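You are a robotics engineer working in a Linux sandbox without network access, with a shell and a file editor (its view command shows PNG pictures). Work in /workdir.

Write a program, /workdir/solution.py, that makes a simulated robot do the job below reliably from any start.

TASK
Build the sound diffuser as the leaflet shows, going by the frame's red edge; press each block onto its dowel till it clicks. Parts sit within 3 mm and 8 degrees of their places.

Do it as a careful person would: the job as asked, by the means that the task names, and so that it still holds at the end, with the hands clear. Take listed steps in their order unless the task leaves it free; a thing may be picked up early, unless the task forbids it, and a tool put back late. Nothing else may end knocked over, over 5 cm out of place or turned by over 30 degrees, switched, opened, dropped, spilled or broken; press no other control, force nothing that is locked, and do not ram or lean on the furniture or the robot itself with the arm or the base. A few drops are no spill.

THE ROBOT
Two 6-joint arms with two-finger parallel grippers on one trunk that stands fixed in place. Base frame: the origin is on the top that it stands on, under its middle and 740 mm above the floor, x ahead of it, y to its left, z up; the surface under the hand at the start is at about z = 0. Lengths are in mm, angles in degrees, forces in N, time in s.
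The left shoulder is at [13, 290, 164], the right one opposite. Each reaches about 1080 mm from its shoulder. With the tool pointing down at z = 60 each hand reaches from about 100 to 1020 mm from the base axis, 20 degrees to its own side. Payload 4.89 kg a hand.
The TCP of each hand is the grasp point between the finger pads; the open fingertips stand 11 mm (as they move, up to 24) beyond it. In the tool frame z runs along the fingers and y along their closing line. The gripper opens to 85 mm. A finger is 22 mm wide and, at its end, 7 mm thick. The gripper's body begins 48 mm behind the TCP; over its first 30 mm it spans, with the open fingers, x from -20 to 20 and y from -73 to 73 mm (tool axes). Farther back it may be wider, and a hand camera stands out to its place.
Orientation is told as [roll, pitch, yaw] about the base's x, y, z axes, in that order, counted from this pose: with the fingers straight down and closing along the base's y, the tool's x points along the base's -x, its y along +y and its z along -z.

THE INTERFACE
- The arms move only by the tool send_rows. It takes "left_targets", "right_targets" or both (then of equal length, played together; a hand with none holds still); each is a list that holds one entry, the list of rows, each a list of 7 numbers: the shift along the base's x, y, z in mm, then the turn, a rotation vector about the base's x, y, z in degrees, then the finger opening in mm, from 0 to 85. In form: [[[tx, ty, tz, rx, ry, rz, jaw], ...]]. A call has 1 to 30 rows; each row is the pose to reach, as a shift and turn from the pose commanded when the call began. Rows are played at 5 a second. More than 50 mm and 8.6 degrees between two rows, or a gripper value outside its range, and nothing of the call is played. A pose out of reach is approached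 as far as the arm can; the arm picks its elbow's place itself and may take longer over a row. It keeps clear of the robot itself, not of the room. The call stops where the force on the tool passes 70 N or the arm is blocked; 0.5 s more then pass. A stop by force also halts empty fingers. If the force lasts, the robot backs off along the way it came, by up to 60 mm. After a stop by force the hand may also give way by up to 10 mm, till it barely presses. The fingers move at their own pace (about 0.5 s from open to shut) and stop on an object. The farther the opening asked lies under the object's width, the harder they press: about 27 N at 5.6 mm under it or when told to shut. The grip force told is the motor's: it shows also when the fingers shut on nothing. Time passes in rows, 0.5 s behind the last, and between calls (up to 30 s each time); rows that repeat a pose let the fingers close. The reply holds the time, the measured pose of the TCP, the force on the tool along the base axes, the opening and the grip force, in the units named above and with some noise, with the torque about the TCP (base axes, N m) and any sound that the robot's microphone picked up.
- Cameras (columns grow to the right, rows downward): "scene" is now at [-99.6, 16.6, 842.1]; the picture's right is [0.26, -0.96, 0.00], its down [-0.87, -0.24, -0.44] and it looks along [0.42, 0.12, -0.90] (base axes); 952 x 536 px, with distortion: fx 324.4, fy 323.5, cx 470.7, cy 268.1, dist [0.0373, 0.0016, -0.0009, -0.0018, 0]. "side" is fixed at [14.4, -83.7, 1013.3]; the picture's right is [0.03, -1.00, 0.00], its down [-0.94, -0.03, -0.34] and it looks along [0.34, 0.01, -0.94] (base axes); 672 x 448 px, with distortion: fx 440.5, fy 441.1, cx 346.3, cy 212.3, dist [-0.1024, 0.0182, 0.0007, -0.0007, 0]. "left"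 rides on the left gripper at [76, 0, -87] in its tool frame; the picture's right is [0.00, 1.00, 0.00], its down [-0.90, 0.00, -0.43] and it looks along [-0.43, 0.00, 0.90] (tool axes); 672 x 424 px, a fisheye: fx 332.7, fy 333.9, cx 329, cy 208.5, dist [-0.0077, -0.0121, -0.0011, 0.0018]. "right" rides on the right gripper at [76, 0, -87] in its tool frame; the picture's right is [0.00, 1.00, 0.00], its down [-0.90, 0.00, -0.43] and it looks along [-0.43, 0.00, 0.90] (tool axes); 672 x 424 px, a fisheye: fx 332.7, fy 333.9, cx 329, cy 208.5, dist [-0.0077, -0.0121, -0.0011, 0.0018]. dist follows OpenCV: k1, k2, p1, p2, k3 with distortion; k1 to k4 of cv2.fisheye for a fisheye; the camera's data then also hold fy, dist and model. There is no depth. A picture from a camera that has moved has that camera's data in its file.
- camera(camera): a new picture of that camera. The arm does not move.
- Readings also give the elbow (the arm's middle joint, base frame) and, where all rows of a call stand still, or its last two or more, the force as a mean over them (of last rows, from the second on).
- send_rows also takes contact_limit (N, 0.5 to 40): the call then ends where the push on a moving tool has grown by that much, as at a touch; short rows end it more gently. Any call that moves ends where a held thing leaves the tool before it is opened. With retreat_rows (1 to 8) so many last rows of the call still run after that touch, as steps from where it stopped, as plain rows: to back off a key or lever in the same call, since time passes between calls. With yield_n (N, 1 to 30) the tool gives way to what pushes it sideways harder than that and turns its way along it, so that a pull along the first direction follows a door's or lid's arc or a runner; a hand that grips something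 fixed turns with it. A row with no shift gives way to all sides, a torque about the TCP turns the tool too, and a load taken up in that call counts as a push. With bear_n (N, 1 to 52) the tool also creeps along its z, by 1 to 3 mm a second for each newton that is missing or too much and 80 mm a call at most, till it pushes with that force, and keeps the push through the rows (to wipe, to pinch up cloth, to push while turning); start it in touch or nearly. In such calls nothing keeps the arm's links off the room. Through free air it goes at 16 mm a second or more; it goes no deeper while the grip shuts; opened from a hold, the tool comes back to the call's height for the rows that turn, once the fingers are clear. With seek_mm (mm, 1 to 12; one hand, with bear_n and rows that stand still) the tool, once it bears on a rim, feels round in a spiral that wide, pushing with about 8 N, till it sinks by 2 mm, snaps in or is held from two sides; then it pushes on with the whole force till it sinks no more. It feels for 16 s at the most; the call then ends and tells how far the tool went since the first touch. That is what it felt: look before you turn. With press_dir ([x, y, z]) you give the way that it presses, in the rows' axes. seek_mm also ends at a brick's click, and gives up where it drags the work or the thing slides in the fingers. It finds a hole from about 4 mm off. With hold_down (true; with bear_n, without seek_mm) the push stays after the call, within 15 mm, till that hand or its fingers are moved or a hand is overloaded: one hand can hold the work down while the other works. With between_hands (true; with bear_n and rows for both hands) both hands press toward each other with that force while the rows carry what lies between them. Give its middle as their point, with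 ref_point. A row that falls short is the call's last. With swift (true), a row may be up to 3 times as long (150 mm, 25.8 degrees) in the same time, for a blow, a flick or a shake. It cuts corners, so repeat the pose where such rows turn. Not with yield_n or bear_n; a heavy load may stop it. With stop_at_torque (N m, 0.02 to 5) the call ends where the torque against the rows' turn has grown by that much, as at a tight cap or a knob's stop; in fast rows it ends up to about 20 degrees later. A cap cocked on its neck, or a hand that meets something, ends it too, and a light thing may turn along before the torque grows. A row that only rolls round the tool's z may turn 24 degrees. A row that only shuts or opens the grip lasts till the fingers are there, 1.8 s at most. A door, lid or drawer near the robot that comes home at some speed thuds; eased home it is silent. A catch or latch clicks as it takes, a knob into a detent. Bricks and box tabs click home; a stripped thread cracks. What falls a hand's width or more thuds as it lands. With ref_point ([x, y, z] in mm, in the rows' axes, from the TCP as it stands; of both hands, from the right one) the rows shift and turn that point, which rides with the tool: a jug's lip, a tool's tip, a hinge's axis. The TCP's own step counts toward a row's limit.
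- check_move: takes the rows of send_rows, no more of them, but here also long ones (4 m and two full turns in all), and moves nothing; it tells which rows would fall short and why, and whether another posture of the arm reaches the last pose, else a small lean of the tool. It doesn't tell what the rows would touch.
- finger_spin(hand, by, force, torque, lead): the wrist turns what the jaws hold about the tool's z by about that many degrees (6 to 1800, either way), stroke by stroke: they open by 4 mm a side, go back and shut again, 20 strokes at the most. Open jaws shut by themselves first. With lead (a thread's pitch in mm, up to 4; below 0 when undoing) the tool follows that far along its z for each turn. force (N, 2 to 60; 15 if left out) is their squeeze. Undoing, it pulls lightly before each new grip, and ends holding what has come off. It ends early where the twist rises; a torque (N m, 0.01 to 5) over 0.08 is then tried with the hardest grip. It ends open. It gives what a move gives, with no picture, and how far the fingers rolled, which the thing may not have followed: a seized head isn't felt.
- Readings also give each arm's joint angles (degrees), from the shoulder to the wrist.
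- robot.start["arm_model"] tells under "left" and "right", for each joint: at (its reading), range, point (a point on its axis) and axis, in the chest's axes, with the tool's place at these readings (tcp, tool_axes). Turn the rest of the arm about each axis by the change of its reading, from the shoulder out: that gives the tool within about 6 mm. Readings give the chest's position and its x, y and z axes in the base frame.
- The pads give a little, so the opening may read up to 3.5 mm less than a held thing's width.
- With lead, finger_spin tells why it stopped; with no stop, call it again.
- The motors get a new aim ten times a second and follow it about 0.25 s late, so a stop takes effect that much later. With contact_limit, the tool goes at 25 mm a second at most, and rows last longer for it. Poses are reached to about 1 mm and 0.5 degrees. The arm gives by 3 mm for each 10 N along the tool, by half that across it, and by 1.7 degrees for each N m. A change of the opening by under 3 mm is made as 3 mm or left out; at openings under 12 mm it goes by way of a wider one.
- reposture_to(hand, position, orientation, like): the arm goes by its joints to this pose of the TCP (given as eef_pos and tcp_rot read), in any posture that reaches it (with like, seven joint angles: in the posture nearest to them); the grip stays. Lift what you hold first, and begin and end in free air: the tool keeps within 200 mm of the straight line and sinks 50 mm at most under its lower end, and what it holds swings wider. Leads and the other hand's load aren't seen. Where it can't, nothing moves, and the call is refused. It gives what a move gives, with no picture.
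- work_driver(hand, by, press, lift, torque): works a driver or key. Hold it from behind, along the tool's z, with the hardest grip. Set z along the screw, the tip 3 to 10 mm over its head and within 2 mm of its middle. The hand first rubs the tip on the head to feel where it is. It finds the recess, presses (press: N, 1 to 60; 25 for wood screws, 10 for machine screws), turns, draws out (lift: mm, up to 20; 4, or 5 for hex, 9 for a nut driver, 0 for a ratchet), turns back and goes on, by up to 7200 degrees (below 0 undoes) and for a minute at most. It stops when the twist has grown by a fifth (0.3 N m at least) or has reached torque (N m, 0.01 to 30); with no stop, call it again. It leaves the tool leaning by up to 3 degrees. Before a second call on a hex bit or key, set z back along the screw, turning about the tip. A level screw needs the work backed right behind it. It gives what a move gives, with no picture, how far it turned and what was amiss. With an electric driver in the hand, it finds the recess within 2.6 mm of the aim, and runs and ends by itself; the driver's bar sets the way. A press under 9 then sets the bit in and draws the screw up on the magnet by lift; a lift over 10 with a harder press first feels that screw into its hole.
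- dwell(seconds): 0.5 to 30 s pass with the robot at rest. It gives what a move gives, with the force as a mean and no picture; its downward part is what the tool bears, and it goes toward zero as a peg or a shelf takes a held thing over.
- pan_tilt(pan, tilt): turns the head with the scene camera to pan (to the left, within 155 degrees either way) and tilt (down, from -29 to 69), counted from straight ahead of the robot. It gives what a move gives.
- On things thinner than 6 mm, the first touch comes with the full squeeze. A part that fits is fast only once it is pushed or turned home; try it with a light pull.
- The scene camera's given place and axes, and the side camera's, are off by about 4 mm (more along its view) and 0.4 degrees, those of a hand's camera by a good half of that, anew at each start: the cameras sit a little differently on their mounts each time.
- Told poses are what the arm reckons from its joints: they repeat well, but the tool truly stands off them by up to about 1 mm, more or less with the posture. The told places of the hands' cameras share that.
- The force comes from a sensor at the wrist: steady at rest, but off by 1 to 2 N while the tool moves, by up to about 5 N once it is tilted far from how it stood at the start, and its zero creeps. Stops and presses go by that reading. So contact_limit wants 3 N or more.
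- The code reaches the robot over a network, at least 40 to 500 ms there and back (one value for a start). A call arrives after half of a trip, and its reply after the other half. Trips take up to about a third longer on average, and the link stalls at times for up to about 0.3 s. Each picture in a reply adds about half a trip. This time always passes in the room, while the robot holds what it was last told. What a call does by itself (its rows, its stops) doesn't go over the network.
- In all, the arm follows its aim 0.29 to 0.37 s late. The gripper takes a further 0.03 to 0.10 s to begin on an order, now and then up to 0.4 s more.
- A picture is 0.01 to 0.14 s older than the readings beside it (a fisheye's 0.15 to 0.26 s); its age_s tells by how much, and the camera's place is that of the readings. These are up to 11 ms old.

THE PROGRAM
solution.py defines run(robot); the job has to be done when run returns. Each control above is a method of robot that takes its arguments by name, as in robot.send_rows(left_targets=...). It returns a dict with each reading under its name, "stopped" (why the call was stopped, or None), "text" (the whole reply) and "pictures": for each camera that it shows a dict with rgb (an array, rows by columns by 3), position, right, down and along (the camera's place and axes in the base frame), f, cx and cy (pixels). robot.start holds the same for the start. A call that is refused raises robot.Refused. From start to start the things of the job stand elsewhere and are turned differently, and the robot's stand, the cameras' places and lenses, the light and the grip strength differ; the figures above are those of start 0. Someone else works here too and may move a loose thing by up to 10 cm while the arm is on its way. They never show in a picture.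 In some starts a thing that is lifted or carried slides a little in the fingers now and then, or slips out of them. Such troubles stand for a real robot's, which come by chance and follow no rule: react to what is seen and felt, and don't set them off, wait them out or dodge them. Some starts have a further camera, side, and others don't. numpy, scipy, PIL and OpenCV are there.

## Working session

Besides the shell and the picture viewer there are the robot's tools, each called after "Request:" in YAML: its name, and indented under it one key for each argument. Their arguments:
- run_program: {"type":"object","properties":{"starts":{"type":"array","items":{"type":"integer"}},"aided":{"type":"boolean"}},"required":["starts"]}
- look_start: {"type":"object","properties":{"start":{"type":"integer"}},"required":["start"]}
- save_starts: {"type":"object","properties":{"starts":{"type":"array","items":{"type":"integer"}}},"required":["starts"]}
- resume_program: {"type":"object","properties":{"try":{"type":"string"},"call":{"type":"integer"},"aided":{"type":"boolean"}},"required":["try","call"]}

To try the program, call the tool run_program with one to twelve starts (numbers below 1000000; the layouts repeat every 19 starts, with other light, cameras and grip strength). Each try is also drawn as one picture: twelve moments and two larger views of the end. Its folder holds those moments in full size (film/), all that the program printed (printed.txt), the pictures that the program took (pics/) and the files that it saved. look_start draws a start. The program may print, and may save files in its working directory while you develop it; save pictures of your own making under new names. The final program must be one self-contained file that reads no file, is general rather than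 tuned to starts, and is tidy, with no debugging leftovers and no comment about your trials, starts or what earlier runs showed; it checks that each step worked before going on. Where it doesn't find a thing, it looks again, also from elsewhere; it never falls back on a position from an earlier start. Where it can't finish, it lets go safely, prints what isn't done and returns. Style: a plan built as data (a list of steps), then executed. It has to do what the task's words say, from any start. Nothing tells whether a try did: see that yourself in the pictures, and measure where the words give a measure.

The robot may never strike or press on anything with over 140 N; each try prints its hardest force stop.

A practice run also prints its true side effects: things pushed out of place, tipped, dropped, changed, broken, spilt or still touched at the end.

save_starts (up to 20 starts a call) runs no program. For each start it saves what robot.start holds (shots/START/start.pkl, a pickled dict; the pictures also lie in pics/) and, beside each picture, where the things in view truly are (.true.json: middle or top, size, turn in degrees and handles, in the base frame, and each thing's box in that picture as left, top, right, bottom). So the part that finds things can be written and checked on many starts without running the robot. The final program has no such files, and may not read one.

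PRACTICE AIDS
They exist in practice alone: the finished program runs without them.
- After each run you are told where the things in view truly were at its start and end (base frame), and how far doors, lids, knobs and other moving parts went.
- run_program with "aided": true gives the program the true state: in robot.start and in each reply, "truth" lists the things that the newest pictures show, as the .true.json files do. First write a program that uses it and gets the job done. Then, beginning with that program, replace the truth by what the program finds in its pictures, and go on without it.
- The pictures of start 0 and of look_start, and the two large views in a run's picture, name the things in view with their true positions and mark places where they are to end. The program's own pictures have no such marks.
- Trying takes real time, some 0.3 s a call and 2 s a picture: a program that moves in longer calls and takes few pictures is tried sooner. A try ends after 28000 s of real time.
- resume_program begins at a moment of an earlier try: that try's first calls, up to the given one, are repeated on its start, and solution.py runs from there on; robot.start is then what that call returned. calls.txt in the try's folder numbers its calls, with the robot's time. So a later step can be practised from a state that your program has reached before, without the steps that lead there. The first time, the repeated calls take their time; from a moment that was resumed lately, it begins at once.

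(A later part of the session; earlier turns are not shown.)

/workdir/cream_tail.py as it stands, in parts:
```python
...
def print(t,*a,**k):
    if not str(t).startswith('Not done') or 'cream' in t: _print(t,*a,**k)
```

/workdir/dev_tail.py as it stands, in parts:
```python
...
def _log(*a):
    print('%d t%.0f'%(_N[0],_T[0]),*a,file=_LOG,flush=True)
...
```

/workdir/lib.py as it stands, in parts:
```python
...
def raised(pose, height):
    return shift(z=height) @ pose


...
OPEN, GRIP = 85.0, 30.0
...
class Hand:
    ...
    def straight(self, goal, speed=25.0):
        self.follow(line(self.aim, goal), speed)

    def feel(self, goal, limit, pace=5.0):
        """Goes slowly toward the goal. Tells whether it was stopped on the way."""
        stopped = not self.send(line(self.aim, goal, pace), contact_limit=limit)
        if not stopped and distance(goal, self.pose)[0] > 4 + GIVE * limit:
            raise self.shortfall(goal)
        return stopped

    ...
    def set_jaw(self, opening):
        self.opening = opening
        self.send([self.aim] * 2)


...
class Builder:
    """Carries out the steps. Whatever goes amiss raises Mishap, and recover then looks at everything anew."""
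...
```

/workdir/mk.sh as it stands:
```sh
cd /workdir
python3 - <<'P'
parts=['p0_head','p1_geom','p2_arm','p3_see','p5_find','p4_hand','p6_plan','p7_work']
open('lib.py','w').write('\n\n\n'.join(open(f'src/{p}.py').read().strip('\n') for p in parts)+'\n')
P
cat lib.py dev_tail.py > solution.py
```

```bash
cd /workdir && head -16 runs/028_start114/log.txt | cut -c1-210
```

```text
0 t0 recover
1 t709    rows l 2  [330.0, 442.4, 194.0] [2.1, 75.0, 41.8] F [-4.4, 2.9, -3.3] gap 58.4  
2 t711    rows l 7  [330.3, 442.3, 309.3] [2.1, 75.0, 41.8] F [-4.1, 2.7, -3.0] gap 58.4  
2 t711 survey
3 t716    rows l 18  [300.1, 285.2, 300.2] [-0.1, 0.1, 90.1] F [0.6, -0.5, 0.5] gap 85.0  
5 t720    rows l 16  [280.1, 284.9, 329.8] [0.1, -0.2, 0.2] F [0.7, 0.0, -0.1] gap 85.0  
7 t724    rows l 16  [300.3, 285.5, 300.3] [-0.2, 0.1, -90.0] F [0.4, 0.0, 0.6] gap 85.0  
9 t728    rows l 10  [299.9, 50.0, 250.8] [-0.1, 0.0, -90.0] F [0.4, -0.2, 0.6] gap 85.0  
11 t732    rows l 18  [299.8, 50.0, 299.7] [0.1, 0.0, -0.1] F [0.0, -0.3, 0.9] gap 85.0  
13 t737    rows l 18  [300.2, 49.9, 249.7] [0.0, 0.1, 89.9] F [0.5, -0.5, 0.8] gap 85.0  
15 t743    rows l 25  [19.0, 167.9, 602.6] [-0.1, -0.2, -57.9] F [0.7, -0.8, 0.4] gap 85.0  
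16 t745    rows l 4  [0.2, 193.1, 616.5] [0.1, -0.1, -70.1] F [0.2, -0.6, 1.0] gap 85.0  
17 t750    rows r 22  [286.7, -171.8, 335.1] [0.1, 0.2, -79.7] F [0.1, -0.2, 1.0] gap 84.7  
18 t752    rows r 4  [300.0, -184.8, 300.3] [0.0, 0.2, -89.9] F [0.2, 0.2, 1.5] gap 84.7  
20 t756    rows r 16  [280.1, -185.7, 329.8] [0.1, 0.0, 0.0] F [1.1, -0.2, 1.1] gap 84.7  
22 t760    rows r 16  [300.1, -184.7, 300.2] [0.1, -0.1, 89.8] F [0.2, 0.5, 0.5] gap 84.7  
```

```bash
cd /workdir && cp solution.py v/resume309.py && cat > solution.py <<'E'
def run(robot):
    print('\n'.join(l for l in robot.start['text'].splitlines() if l.startswith(('left_e','left_t','left_c','left_f','left_g','stop','heard','time'))))
    robot.camera(camera='left'); robot.camera(camera='scene')
E
```

```text
(no output)
```

Request:
resume_program:
  try: "025_start114"
  call: 309

```text
start 114: the program ran to its end; ended at 709 s after 2 calls; force stops 0; side effects: df brown0 is still touched; picture: runs/029_start114/film.png
truly, at the start (base frame, mm): diffuser frame middle [325.0, 40.0, 18.0], turned -98.0 degrees; cream diffuser block middle [234.0, 213.0, 28.0], turned -99.0 degrees; cream diffuser block middle [242.0, -132.0, 28.0], turned -95.0 degrees; orange diffuser block middle [233.0, 311.0, 31.0], turned 4.0 degrees; orange diffuser block middle [394.0, -143.0, 31.0], turned 33.0 degrees; teal diffuser block middle [327.0, 212.0, 56.0], turned -87.0 degrees; teal diffuser block middle [319.0, -198.0, 31.0], turned -100.0 degrees; brown diffuser block middle [370.0, 294.0, 31.0], turned 120.0 degrees; brown diffuser block middle [400.0, -218.0, 70.0], turned -94.0 degrees; diffuser leaflet middle [580.0, 55.0, 133.0], turned -89.0 degrees
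truly, at the end (base frame, mm): diffuser frame middle [325.0, 40.0, 18.0], turned -99.0 degrees; cream diffuser block middle [370.0, 33.0, 35.0], turned -99.0 degrees; cream diffuser block middle [286.0, 92.0, 35.0], turned 81.0 degrees; orange diffuser block middle [272.0, 1.0, 49.0], turned 81.0 degrees; orange diffuser block middle [332.0, 85.0, 49.0], turned -9.0 degrees; teal diffuser block middle [363.0, -13.0, 63.0], turned -99.0 degrees; teal diffuser block middle [279.0, 47.0, 63.0], turned 171.0 degrees; brown diffuser block middle [320.0, 434.0, 211.0], turned 40.0 degrees; brown diffuser block middle [378.0, 78.0, 77.0], turned 82.0 degrees; first block board middle [323.0, 255.0, 4.0], turned -91.0 degrees
time_s: 708.1
left_eef_pos: [329.9, 442.3, 193.9]
left_tcp_rot: [2.1, 75.0, 41.8]
left_contact_force: [-4.0, 2.8, -3.8]
left_finger_gap: 45.1
left_grasp_force: 37.0
left_elbow: [153.9, 481.9, 573.9]
```

Request:
resume_program:
  try: "025_start114"
  call: 311

```text
start 114: the program ran to its end; ended at 714 s after 2 calls; force stops 0; side effects: df brown0 is still touched; picture: runs/030_start114/film.png
truly, at the start (base frame, mm): diffuser frame middle [325.0, 40.0, 18.0], turned -98.0 degrees; cream diffuser block middle [234.0, 213.0, 28.0], turned -99.0 degrees; cream diffuser block middle [242.0, -132.0, 28.0], turned -95.0 degrees; orange diffuser block middle [233.0, 311.0, 31.0], turned 4.0 degrees; orange diffuser block middle [394.0, -143.0, 31.0], turned 33.0 degrees; teal diffuser block middle [327.0, 212.0, 56.0], turned -87.0 degrees; teal diffuser block middle [319.0, -198.0, 31.0], turned -100.0 degrees; brown diffuser block middle [370.0, 294.0, 31.0], turned 120.0 degrees; brown diffuser block middle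 [400.0, -218.0, 70.0], turned -94.0 degrees; diffuser leaflet middle [580.0, 55.0, 133.0], turned -89.0 degrees
truly, at the end (base frame, mm): diffuser frame middle [325.0, 40.0, 18.0], turned -99.0 degrees; cream diffuser block middle [370.0, 33.0, 35.0], turned -99.0 degrees; cream diffuser block middle [286.0, 92.0, 35.0], turned 81.0 degrees; orange diffuser block middle [272.0, 1.0, 49.0], turned 81.0 degrees; orange diffuser block middle [332.0, 85.0, 49.0], turned -9.0 degrees; teal diffuser block middle [363.0, -13.0, 63.0], turned -99.0 degrees; teal diffuser block middle [279.0, 47.0, 63.0], turned 171.0 degrees; brown diffuser block middle [423.0, 398.0, 71.0], turned 60.0 degrees; brown diffuser block middle [378.0, 78.0, 77.0], turned 82.0 degrees; first block board middle [323.0, 255.0, 4.0], turned -91.0 degrees; diffuser leaflet middle [580.0, 55.0, 133.0], turned -89.0 degrees
time_s: 713.8
left_eef_pos: [428.6, 410.0, 53.8]
left_tcp_rot: [5.9, 75.5, 65.7]
left_contact_force: [-2.9, 3.4, -2.8]
left_finger_gap: 45.1
left_grasp_force: 37.0
left_elbow: [254.9, 553.9, 516.9]
```

```bash
cd /workdir && cp v/resume309.py solution.py && cat >> solution.py <<'E'
_r3=run
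def run(robot):
    print(robot.start['left_eef_pos'],robot.start['left_finger_gap'],robot.start['stopped']); _r3(robot)
E
```

```text
(no output)
```

Request:
resume_program:
  try: "025_start114"
  call: 308

```text
start 114: the program ran to its end; ended at 863 s after 72 calls; force stops 0; side effects: none; picture: runs/031_start114/film.png
truly, at the start (base frame, mm): diffuser frame middle [325.0, 40.0, 18.0], turned -98.0 degrees; cream diffuser block middle [234.0, 213.0, 28.0], turned -99.0 degrees; cream diffuser block middle [242.0, -132.0, 28.0], turned -95.0 degrees; orange diffuser block middle [233.0, 311.0, 31.0], turned 4.0 degrees; orange diffuser block middle [394.0, -143.0, 31.0], turned 33.0 degrees; teal diffuser block middle [327.0, 212.0, 56.0], turned -87.0 degrees; teal diffuser block middle [319.0, -198.0, 31.0], turned -100.0 degrees; brown diffuser block middle [370.0, 294.0, 31.0], turned 120.0 degrees; brown diffuser block middle [400.0, -218.0, 70.0], turned -94.0 degrees; diffuser leaflet middle [580.0, 55.0, 133.0], turned -89.0 degrees
truly, at the end (base frame, mm): diffuser frame middle [325.0, 40.0, 18.0], turned -99.0 degrees; cream diffuser block middle [370.0, 33.0, 35.0], turned -99.0 degrees; cream diffuser block middle [286.0, 92.0, 35.0], turned 81.0 degrees; orange diffuser block middle [272.0, 1.0, 49.0], turned 81.0 degrees; orange diffuser block middle [332.0, 85.0, 49.0], turned -9.0 degrees; teal diffuser block middle [363.0, -13.0, 63.0], turned -99.0 degrees; teal diffuser block middle [279.0, 47.0, 63.0], turned 171.0 degrees; brown diffuser block middle [325.0, 40.0, 77.0], turned -9.0 degrees; brown diffuser block middle [378.0, 78.0, 77.0], turned 82.0 degrees
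[330.4, 442.7, 79.6] 44.8 None
```

```bash
cd /workdir && head -22 runs/031_start114/log.txt | cut -c1-210
```

```text
0 t0 recover
1 t708    rows l 8  [330.4, 442.5, 219.9] [2.1, 75.0, 41.8] F [-4.5, 3.0, -5.0] gap 44.8  
1 t708 set_down left
2 t711    rows l 9  [330.4, 443.8, 180.0] [2.1, 75.0, 41.8] F [-4.3, 2.6, -3.4] gap 44.8  
3 t716    rows l 23 {'contact_limit': 8.0} [330.2, 443.9, 80.6] [2.1, 75.0, 41.8] F [-4.6, 2.8, -3.7] gap 44.8  
3 t716 look left
4 t716      inhand sharp 0.90
4 t716      inhand [16.92 -0.31  9.61] [ 0.97  0.01 -0.26] [ 0.26 -0.    0.97]
5 t719    rows l 5 {'contact_limit': 8.0} [330.0, 443.7, 60.9] [2.1, 75.0, 41.8] F [-4.5, 3.1, -3.2] gap 44.8  
6 t721    rows l 11 {'contact_limit': 4.0} [330.0, 443.6, 47.7] [2.0, 75.0, 41.7] F [-4.5, 3.0, -1.9] gap 44.8 CONTACT 
6 t721 look left
7 t721      inhand sharp 0.84
7 t721      inhand [17.1  -0.29  9.7 ] [ 0.96  0.01 -0.26] [ 0.26 -0.    0.96]
8 t723    rows l 2  [329.9, 443.7, 47.7] [2.0, 75.0, 42.2] F [-4.2, 2.7, -2.5] gap 70.0  
9 t725    rows l 6  [382.2, 487.5, 66.4] [2.0, 75.0, 42.2] F [-5.0, 2.5, -3.1] gap 70.0  
10 t728    rows l 11  [382.7, 487.9, 310.0] [2.0, 75.0, 42.2] F [-4.7, 2.6, -2.9] gap 70.0  
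10 t728 survey
11 t733    rows l 18  [299.6, 285.1, 300.0] [-0.2, -0.2, 90.2] F [0.3, -0.5, 1.0] gap 85.0  
13 t737    rows l 16  [280.0, 284.8, 330.3] [-0.1, -0.2, 0.3] F [0.7, -0.3, 0.2] gap 85.0  
15 t741    rows l 16  [300.1, 285.4, 300.0] [-0.4, 0.1, -89.7] F [0.2, -0.2, 1.0] gap 85.0  
17 t744    rows l 10  [299.8, 50.1, 249.8] [-0.4, 0.0, -89.7] F [0.3, 0.3, 1.0] gap 85.0  
19 t749    rows l 18  [300.2, 50.2, 299.9] [-0.4, -0.1, -0.2] F [-0.2, -0.8, 0.9] gap 85.0  
```

```bash
cd /workdir && cp v/resume309.py solution.py && cat >> solution.py <<'E'
SLIDE=55
_i3=Builder.__init__
def _init3(B,robot):
    _i3(B,robot); h=B.hands[1]
    h.feel(raised(h.aim,-45),4.0); h.set_jaw(70.); h.straight(raised(h.aim,SLIDE)); h.set_jaw(GRIP); _log('SLID')
Builder.__init__=_init3
E
cp solution.py v/slide.py
```

```text
(no output)
```

Request:
resume_program:
  try: "025_start114"
  call: 308

```text
start 114: the program ran to its end; ended at 865 s after 72 calls; force stops 0; side effects: none; picture: runs/032_start114/film.png
truly, at the start (base frame, mm): diffuser frame middle [325.0, 40.0, 18.0], turned -98.0 degrees; cream diffuser block middle [234.0, 213.0, 28.0], turned -99.0 degrees; cream diffuser block middle [242.0, -132.0, 28.0], turned -95.0 degrees; orange diffuser block middle [233.0, 311.0, 31.0], turned 4.0 degrees; orange diffuser block middle [394.0, -143.0, 31.0], turned 33.0 degrees; teal diffuser block middle [327.0, 212.0, 56.0], turned -87.0 degrees; teal diffuser block middle [319.0, -198.0, 31.0], turned -100.0 degrees; brown diffuser block middle [370.0, 294.0, 31.0], turned 120.0 degrees; brown diffuser block middle [400.0, -218.0, 70.0], turned -94.0 degrees; diffuser leaflet middle [580.0, 55.0, 133.0], turned -89.0 degrees
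truly, at the end (base frame, mm): diffuser frame middle [325.0, 40.0, 18.0], turned -99.0 degrees; cream diffuser block middle [370.0, 33.0, 35.0], turned -99.0 degrees; cream diffuser block middle [286.0, 92.0, 35.0], turned 81.0 degrees; orange diffuser block middle [272.0, 1.0, 49.0], turned 81.0 degrees; orange diffuser block middle [332.0, 85.0, 49.0], turned -9.0 degrees; teal diffuser block middle [363.0, -13.0, 63.0], turned -99.0 degrees; teal diffuser block middle [279.0, 47.0, 63.0], turned 171.0 degrees; brown diffuser block middle [325.0, 40.0, 77.0], turned -9.0 degrees; brown diffuser block middle [378.0, 78.0, 77.0], turned 82.0 degrees
```

```bash
cd /workdir && head -22 runs/032_start114/log.txt | cut -c1-210; sed -i 's/^SLIDE=55/SLIDE=28/' solution.py
```

```text
1 t709    rows l 10 {'contact_limit': 4.0} [330.3, 442.5, 44.8] [1.9, 75.1, 41.6] F [-4.4, 3.0, -1.6] gap 45.1 CONTACT 
2 t710    rows l 2  [330.3, 442.5, 44.8] [1.9, 75.1, 41.6] F [-4.8, 2.8, -2.4] gap 70.0  
3 t712    rows l 5  [330.5, 442.6, 100.0] [1.9, 75.1, 41.6] F [-4.5, 2.6, -2.7] gap 70.0  
4 t713    rows l 2  [330.6, 442.7, 100.0] [1.8, 75.2, 41.4] F [-4.8, 2.9, -2.1] gap 44.8  
4 t713 SLID
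4 t713 recover
5 t716    rows l 7  [330.5, 442.4, 219.9] [1.9, 75.1, 41.6] F [-3.7, 2.9, -3.8] gap 44.8  
5 t716 set_down left
6 t718    rows l 9  [330.4, 444.0, 180.7] [1.9, 75.1, 41.6] F [-4.3, 3.2, -3.2] gap 44.8  
7 t723    rows l 23 {'contact_limit': 8.0} [329.2, 443.7, 99.6] [1.5, 75.4, 41.2] F [-4.6, 1.9, -1.5] gap 44.8 CONTACT 
7 t723 !! set_down the left hand was stopped in row 19 (left hand): the force on the tool changed by as much as was asked; the commanded pose now lies on the row's line, as far along as the tool got
8 t724    rows l 20 {'contact_limit': 4.0} [329.4, 443.9, 99.6] [1.5, 75.4, 41.2] F [-4.6, 3.3, -2.3] gap 44.8 CONTACT 
9 t725    rows l 2  [329.4, 444.0, 99.6] [1.5, 75.4, 41.7] F [-4.1, 2.5, -2.3] gap 58.1  
10 t728    rows l 10  [329.7, 443.7, 309.5] [1.5, 75.1, 41.6] F [-4.1, 3.2, -3.4] gap 58.1  
10 t728 survey
11 t732    rows l 18  [300.3, 285.3, 299.9] [-0.1, 0.0, 90.2] F [-0.1, -0.3, 1.3] gap 85.0  
13 t737    rows l 16  [280.0, 285.0, 330.4] [-0.3, -0.2, 0.3] F [0.2, -0.1, 0.3] gap 85.0  
15 t741    rows l 16  [300.1, 284.8, 300.3] [-0.2, 0.0, -89.8] F [0.4, -0.1, 0.8] gap 85.0  
17 t744    rows l 10  [300.1, 50.2, 249.8] [-0.2, -0.1, -89.8] F [-0.2, -0.3, 1.0] gap 85.0  
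19 t749    rows l 18  [299.8, 49.8, 300.2] [-0.3, -0.1, 0.0] F [0.8, 0.4, 1.2] gap 85.0  
21 t754    rows l 18  [300.7, 50.3, 250.2] [-0.2, -0.3, 90.1] F [0.4, -0.2, 1.1] gap 85.0  
23 t760    rows l 25  [18.5, 168.3, 602.0] [-0.2, -0.1, -58.0] F [1.0, -0.8, 0.5] gap 85.0  
```

Request:
resume_program:
  try: "025_start114"
  call: 308

```text
start 114: the program ran to its end; ended at 1360 s after 270 calls; force stops 0; side effects: none; picture: runs/033_start114/film.png
truly, at the start (base frame, mm): diffuser frame middle [325.0, 40.0, 18.0], turned -98.0 degrees; cream diffuser block middle [234.0, 213.0, 28.0], turned -99.0 degrees; cream diffuser block middle [242.0, -132.0, 28.0], turned -95.0 degrees; orange diffuser block middle [233.0, 311.0, 31.0], turned 4.0 degrees; orange diffuser block middle [394.0, -143.0, 31.0], turned 33.0 degrees; teal diffuser block middle [327.0, 212.0, 56.0], turned -87.0 degrees; teal diffuser block middle [319.0, -198.0, 31.0], turned -100.0 degrees; brown diffuser block middle [370.0, 294.0, 31.0], turned 120.0 degrees; brown diffuser block middle [400.0, -218.0, 70.0], turned -94.0 degrees; diffuser leaflet middle [580.0, 55.0, 133.0], turned -89.0 degrees
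truly, at the end (base frame, mm): diffuser frame middle [325.0, 40.0, 18.0], turned -99.0 degrees; cream diffuser block middle [370.0, 33.0, 35.0], turned -99.0 degrees; cream diffuser block middle [286.0, 92.0, 35.0], turned 81.0 degrees; orange diffuser block middle [272.0, 1.0, 49.0], turned 81.0 degrees; orange diffuser block middle [332.0, 85.0, 49.0], turned -9.0 degrees; teal diffuser block middle [363.0, -13.0, 63.0], turned -99.0 degrees; teal diffuser block middle [279.0, 47.0, 63.0], turned 171.0 degrees; brown diffuser block middle [325.0, 40.0, 77.0], turned 81.0 degrees; brown diffuser block middle [378.0, 78.0, 77.0], turned 82.0 degrees
The brown block for (0, 0): the left hand was stopped in row 6 (left hand): the held thing left the tool; the commanded pose is now the measured one.
The brown block for (0, 0): the right hand was stopped in row 6 (right hand): the held thing left the tool; the commanded pose is now the measured one.
The brown block for (0, 0): the left hand was stopped in row 10 (left hand): the held thing left the tool; the commanded pose is now the measured one.
```

```bash
cd /workdir && head -40 runs/033_start114/log.txt | cut -c1-210
```

```text
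1 t708    rows l 10 {'contact_limit': 4.0} [330.3, 442.6, 49.1] [1.8, 75.2, 41.5] F [-4.1, 2.4, -0.7] gap 44.8 CONTACT 
2 t710    rows l 2  [330.3, 442.6, 49.1] [1.8, 75.2, 41.5] F [-3.8, 2.5, -2.1] gap 70.0  
3 t711    rows l 4  [330.8, 442.7, 77.6] [1.8, 75.1, 41.5] F [-4.2, 2.8, -3.2] gap 70.0  
4 t713    rows l 2  [330.8, 442.7, 77.6] [1.7, 75.2, 41.3] F [-3.5, 2.7, -2.8] gap 44.8  
4 t713 SLID
4 t713 recover
5 t715    rows l 8  [330.8, 442.5, 220.0] [1.8, 75.1, 41.5] F [-4.6, 2.6, -3.8] gap 44.8  
5 t715 set_down left
6 t718    rows l 9  [329.9, 444.1, 180.2] [1.8, 75.1, 41.5] F [-4.3, 3.0, -3.7] gap 44.8  
7 t723    rows l 23 {'contact_limit': 8.0} [329.7, 443.9, 80.7] [1.8, 75.1, 41.5] F [-4.5, 2.8, -2.9] gap 44.8  
7 t723 look left
8 t723      inhand sharp 0.44
8 t723      inhand [19.42 -0.28 10.36] [ 0.96  0.01 -0.26] [ 0.26 -0.    0.96]
9 t725    rows l 5 {'contact_limit': 8.0} [329.6, 443.7, 77.3] [1.5, 75.4, 41.1] F [-4.6, 2.6, -1.4] gap 44.8 CONTACT 
9 t725 look left
10 t725      inhand sharp 0.45
10 t725      inhand [ 8.61 -0.32 13.53] [ 0.97  0.01 -0.25] [ 0.25 -0.    0.97]
11 t727    rows l 2 {'contact_limit': 8.0} [330.0, 444.2, 77.1] [1.4, 75.7, 41.0] F [-4.9, 2.8, -1.8] gap 44.8 CONTACT 
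11 t727 look left
12 t727      inhand sharp 0.79
12 t727      inhand [-11.87  -0.51  18.97] [ 0.97  0.01 -0.24] [ 0.24 -0.    0.97]
13 t729    rows l 2  [329.8, 444.1, 77.1] [1.6, 75.2, 41.6] F [-5.0, 2.9, -2.6] gap 70.0  
14 t731    rows l 6  [382.0, 487.4, 95.3] [1.6, 75.2, 41.6] F [-4.7, 2.7, -2.5] gap 70.0  
15 t734    rows l 10  [381.6, 486.9, 310.0] [1.6, 75.2, 41.6] F [-4.5, 2.3, -3.6] gap 70.0  
15 t734 survey
16 t738    rows l 18  [300.2, 284.9, 300.0] [-0.3, 0.0, 90.0] F [0.2, 0.2, 1.0] gap 85.0  
18 t742    rows l 16  [280.0, 284.9, 329.5] [-0.2, 0.0, 0.0] F [0.4, -0.1, 0.4] gap 85.0  
20 t747    rows l 16  [300.2, 285.6, 300.2] [0.1, 0.3, -89.7] F [0.9, -0.2, 0.9] gap 85.0  
22 t750    rows l 10  [300.1, 50.1, 250.4] [0.1, 0.2, -89.7] F [0.4, -0.3, 0.4] gap 85.0  
24 t754    rows l 18  [299.9, 50.1, 300.1] [-0.3, 0.1, 0.2] F [0.5, -0.3, 0.9] gap 85.0  
26 t759    rows l 18  [300.5, 49.7, 250.1] [-0.3, 0.2, 90.1] F [-0.4, -0.2, 1.2] gap 85.0  
28 t765    rows l 25  [19.3, 168.5, 602.3] [0.0, 0.1, -57.8] F [0.6, -0.7, 0.4] gap 85.0  
29 t767    rows l 4  [-0.2, 193.3, 616.5] [0.1, 0.0, -69.7] F [0.3, -0.3, 0.3] gap 85.0  
30 t772    rows r 22  [286.6, -171.8, 335.1] [0.0, 0.1, -79.5] F [0.1, -0.1, 0.1] gap 84.7  
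31 t774    rows r 4  [299.6, -184.8, 300.0] [-0.1, 0.0, -89.9] F [-0.2, -0.4, 1.0] gap 84.7  
33 t778    rows r 16  [280.1, -185.6, 330.1] [0.0, -0.2, -0.2] F [0.4, 0.4, 0.3] gap 84.7  
35 t782    rows r 16  [299.9, -184.7, 300.1] [-0.1, 0.0, 89.8] F [0.3, 0.4, 1.3] gap 84.7  
37 t786    rows r 10  [300.1, 49.6, 249.7] [-0.1, 0.0, 89.8] F [0.0, 0.3, 0.3] gap 84.7  
39 t790    rows r 18  [300.4, 49.9, 300.3] [-0.2, 0.0, 0.0] F [0.6, 0.8, 1.3] gap 84.7  
41 t795    rows r 18  [300.1, 50.0, 250.5] [-0.2, -0.1, -90.1] F [-0.1, -0.4, 0.7] gap 84.7  
```

```bash
cd /workdir && sh mk.sh && cp lib.py solution.py && wc -l solution.py && cat chk.py && python -m pyflakes solution.py; ls runs | tail -5
```

```text
1791 solution.py
import numpy as np,sys
PL={'c':[(1,0),(-1,1)],'o':[(0,1),(-1,-1)],'t':[(1,-1),(-1,0)],'b':[(1,1),(0,0)]}; ZZ=dict(c=35,o=49,t=63,b=77)
for l in sys.stdin:
    s,f0,f,*bs=l.strip().split('|'); f0=np.array(f0.split(),float); f=np.array(f.split(),float); a=np.radians(f[2]+90)
    R=np.array([[np.cos(a),-np.sin(a)],[np.sin(a),np.cos(a)]]); e=[];an=[];used=set()
    for c,b in zip('ccoottbb',bs):
        b=np.array(b.split(),float); q=(b[:2]-f[:2])@R
        p=min(PL[c],key=lambda p:np.linalg.norm(q-46*np.array(p))); used.add(p)
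        e.append(np.linalg.norm([*(q-46*np.array(p)),b[2]-ZZ[c]])); an.append(abs((b[3]-f[2]+45)%90-45))
    print(s,'places',len(used),'max off %.1f mm, %.0f deg'%(max(e),max(an)),'frame moved %.1f'%np.linalg.norm(f[:2]-f0[:2]))
029_start114
030_start114
031_start114
032_start114
033_start114
python3.13: No module named pyflakes
```

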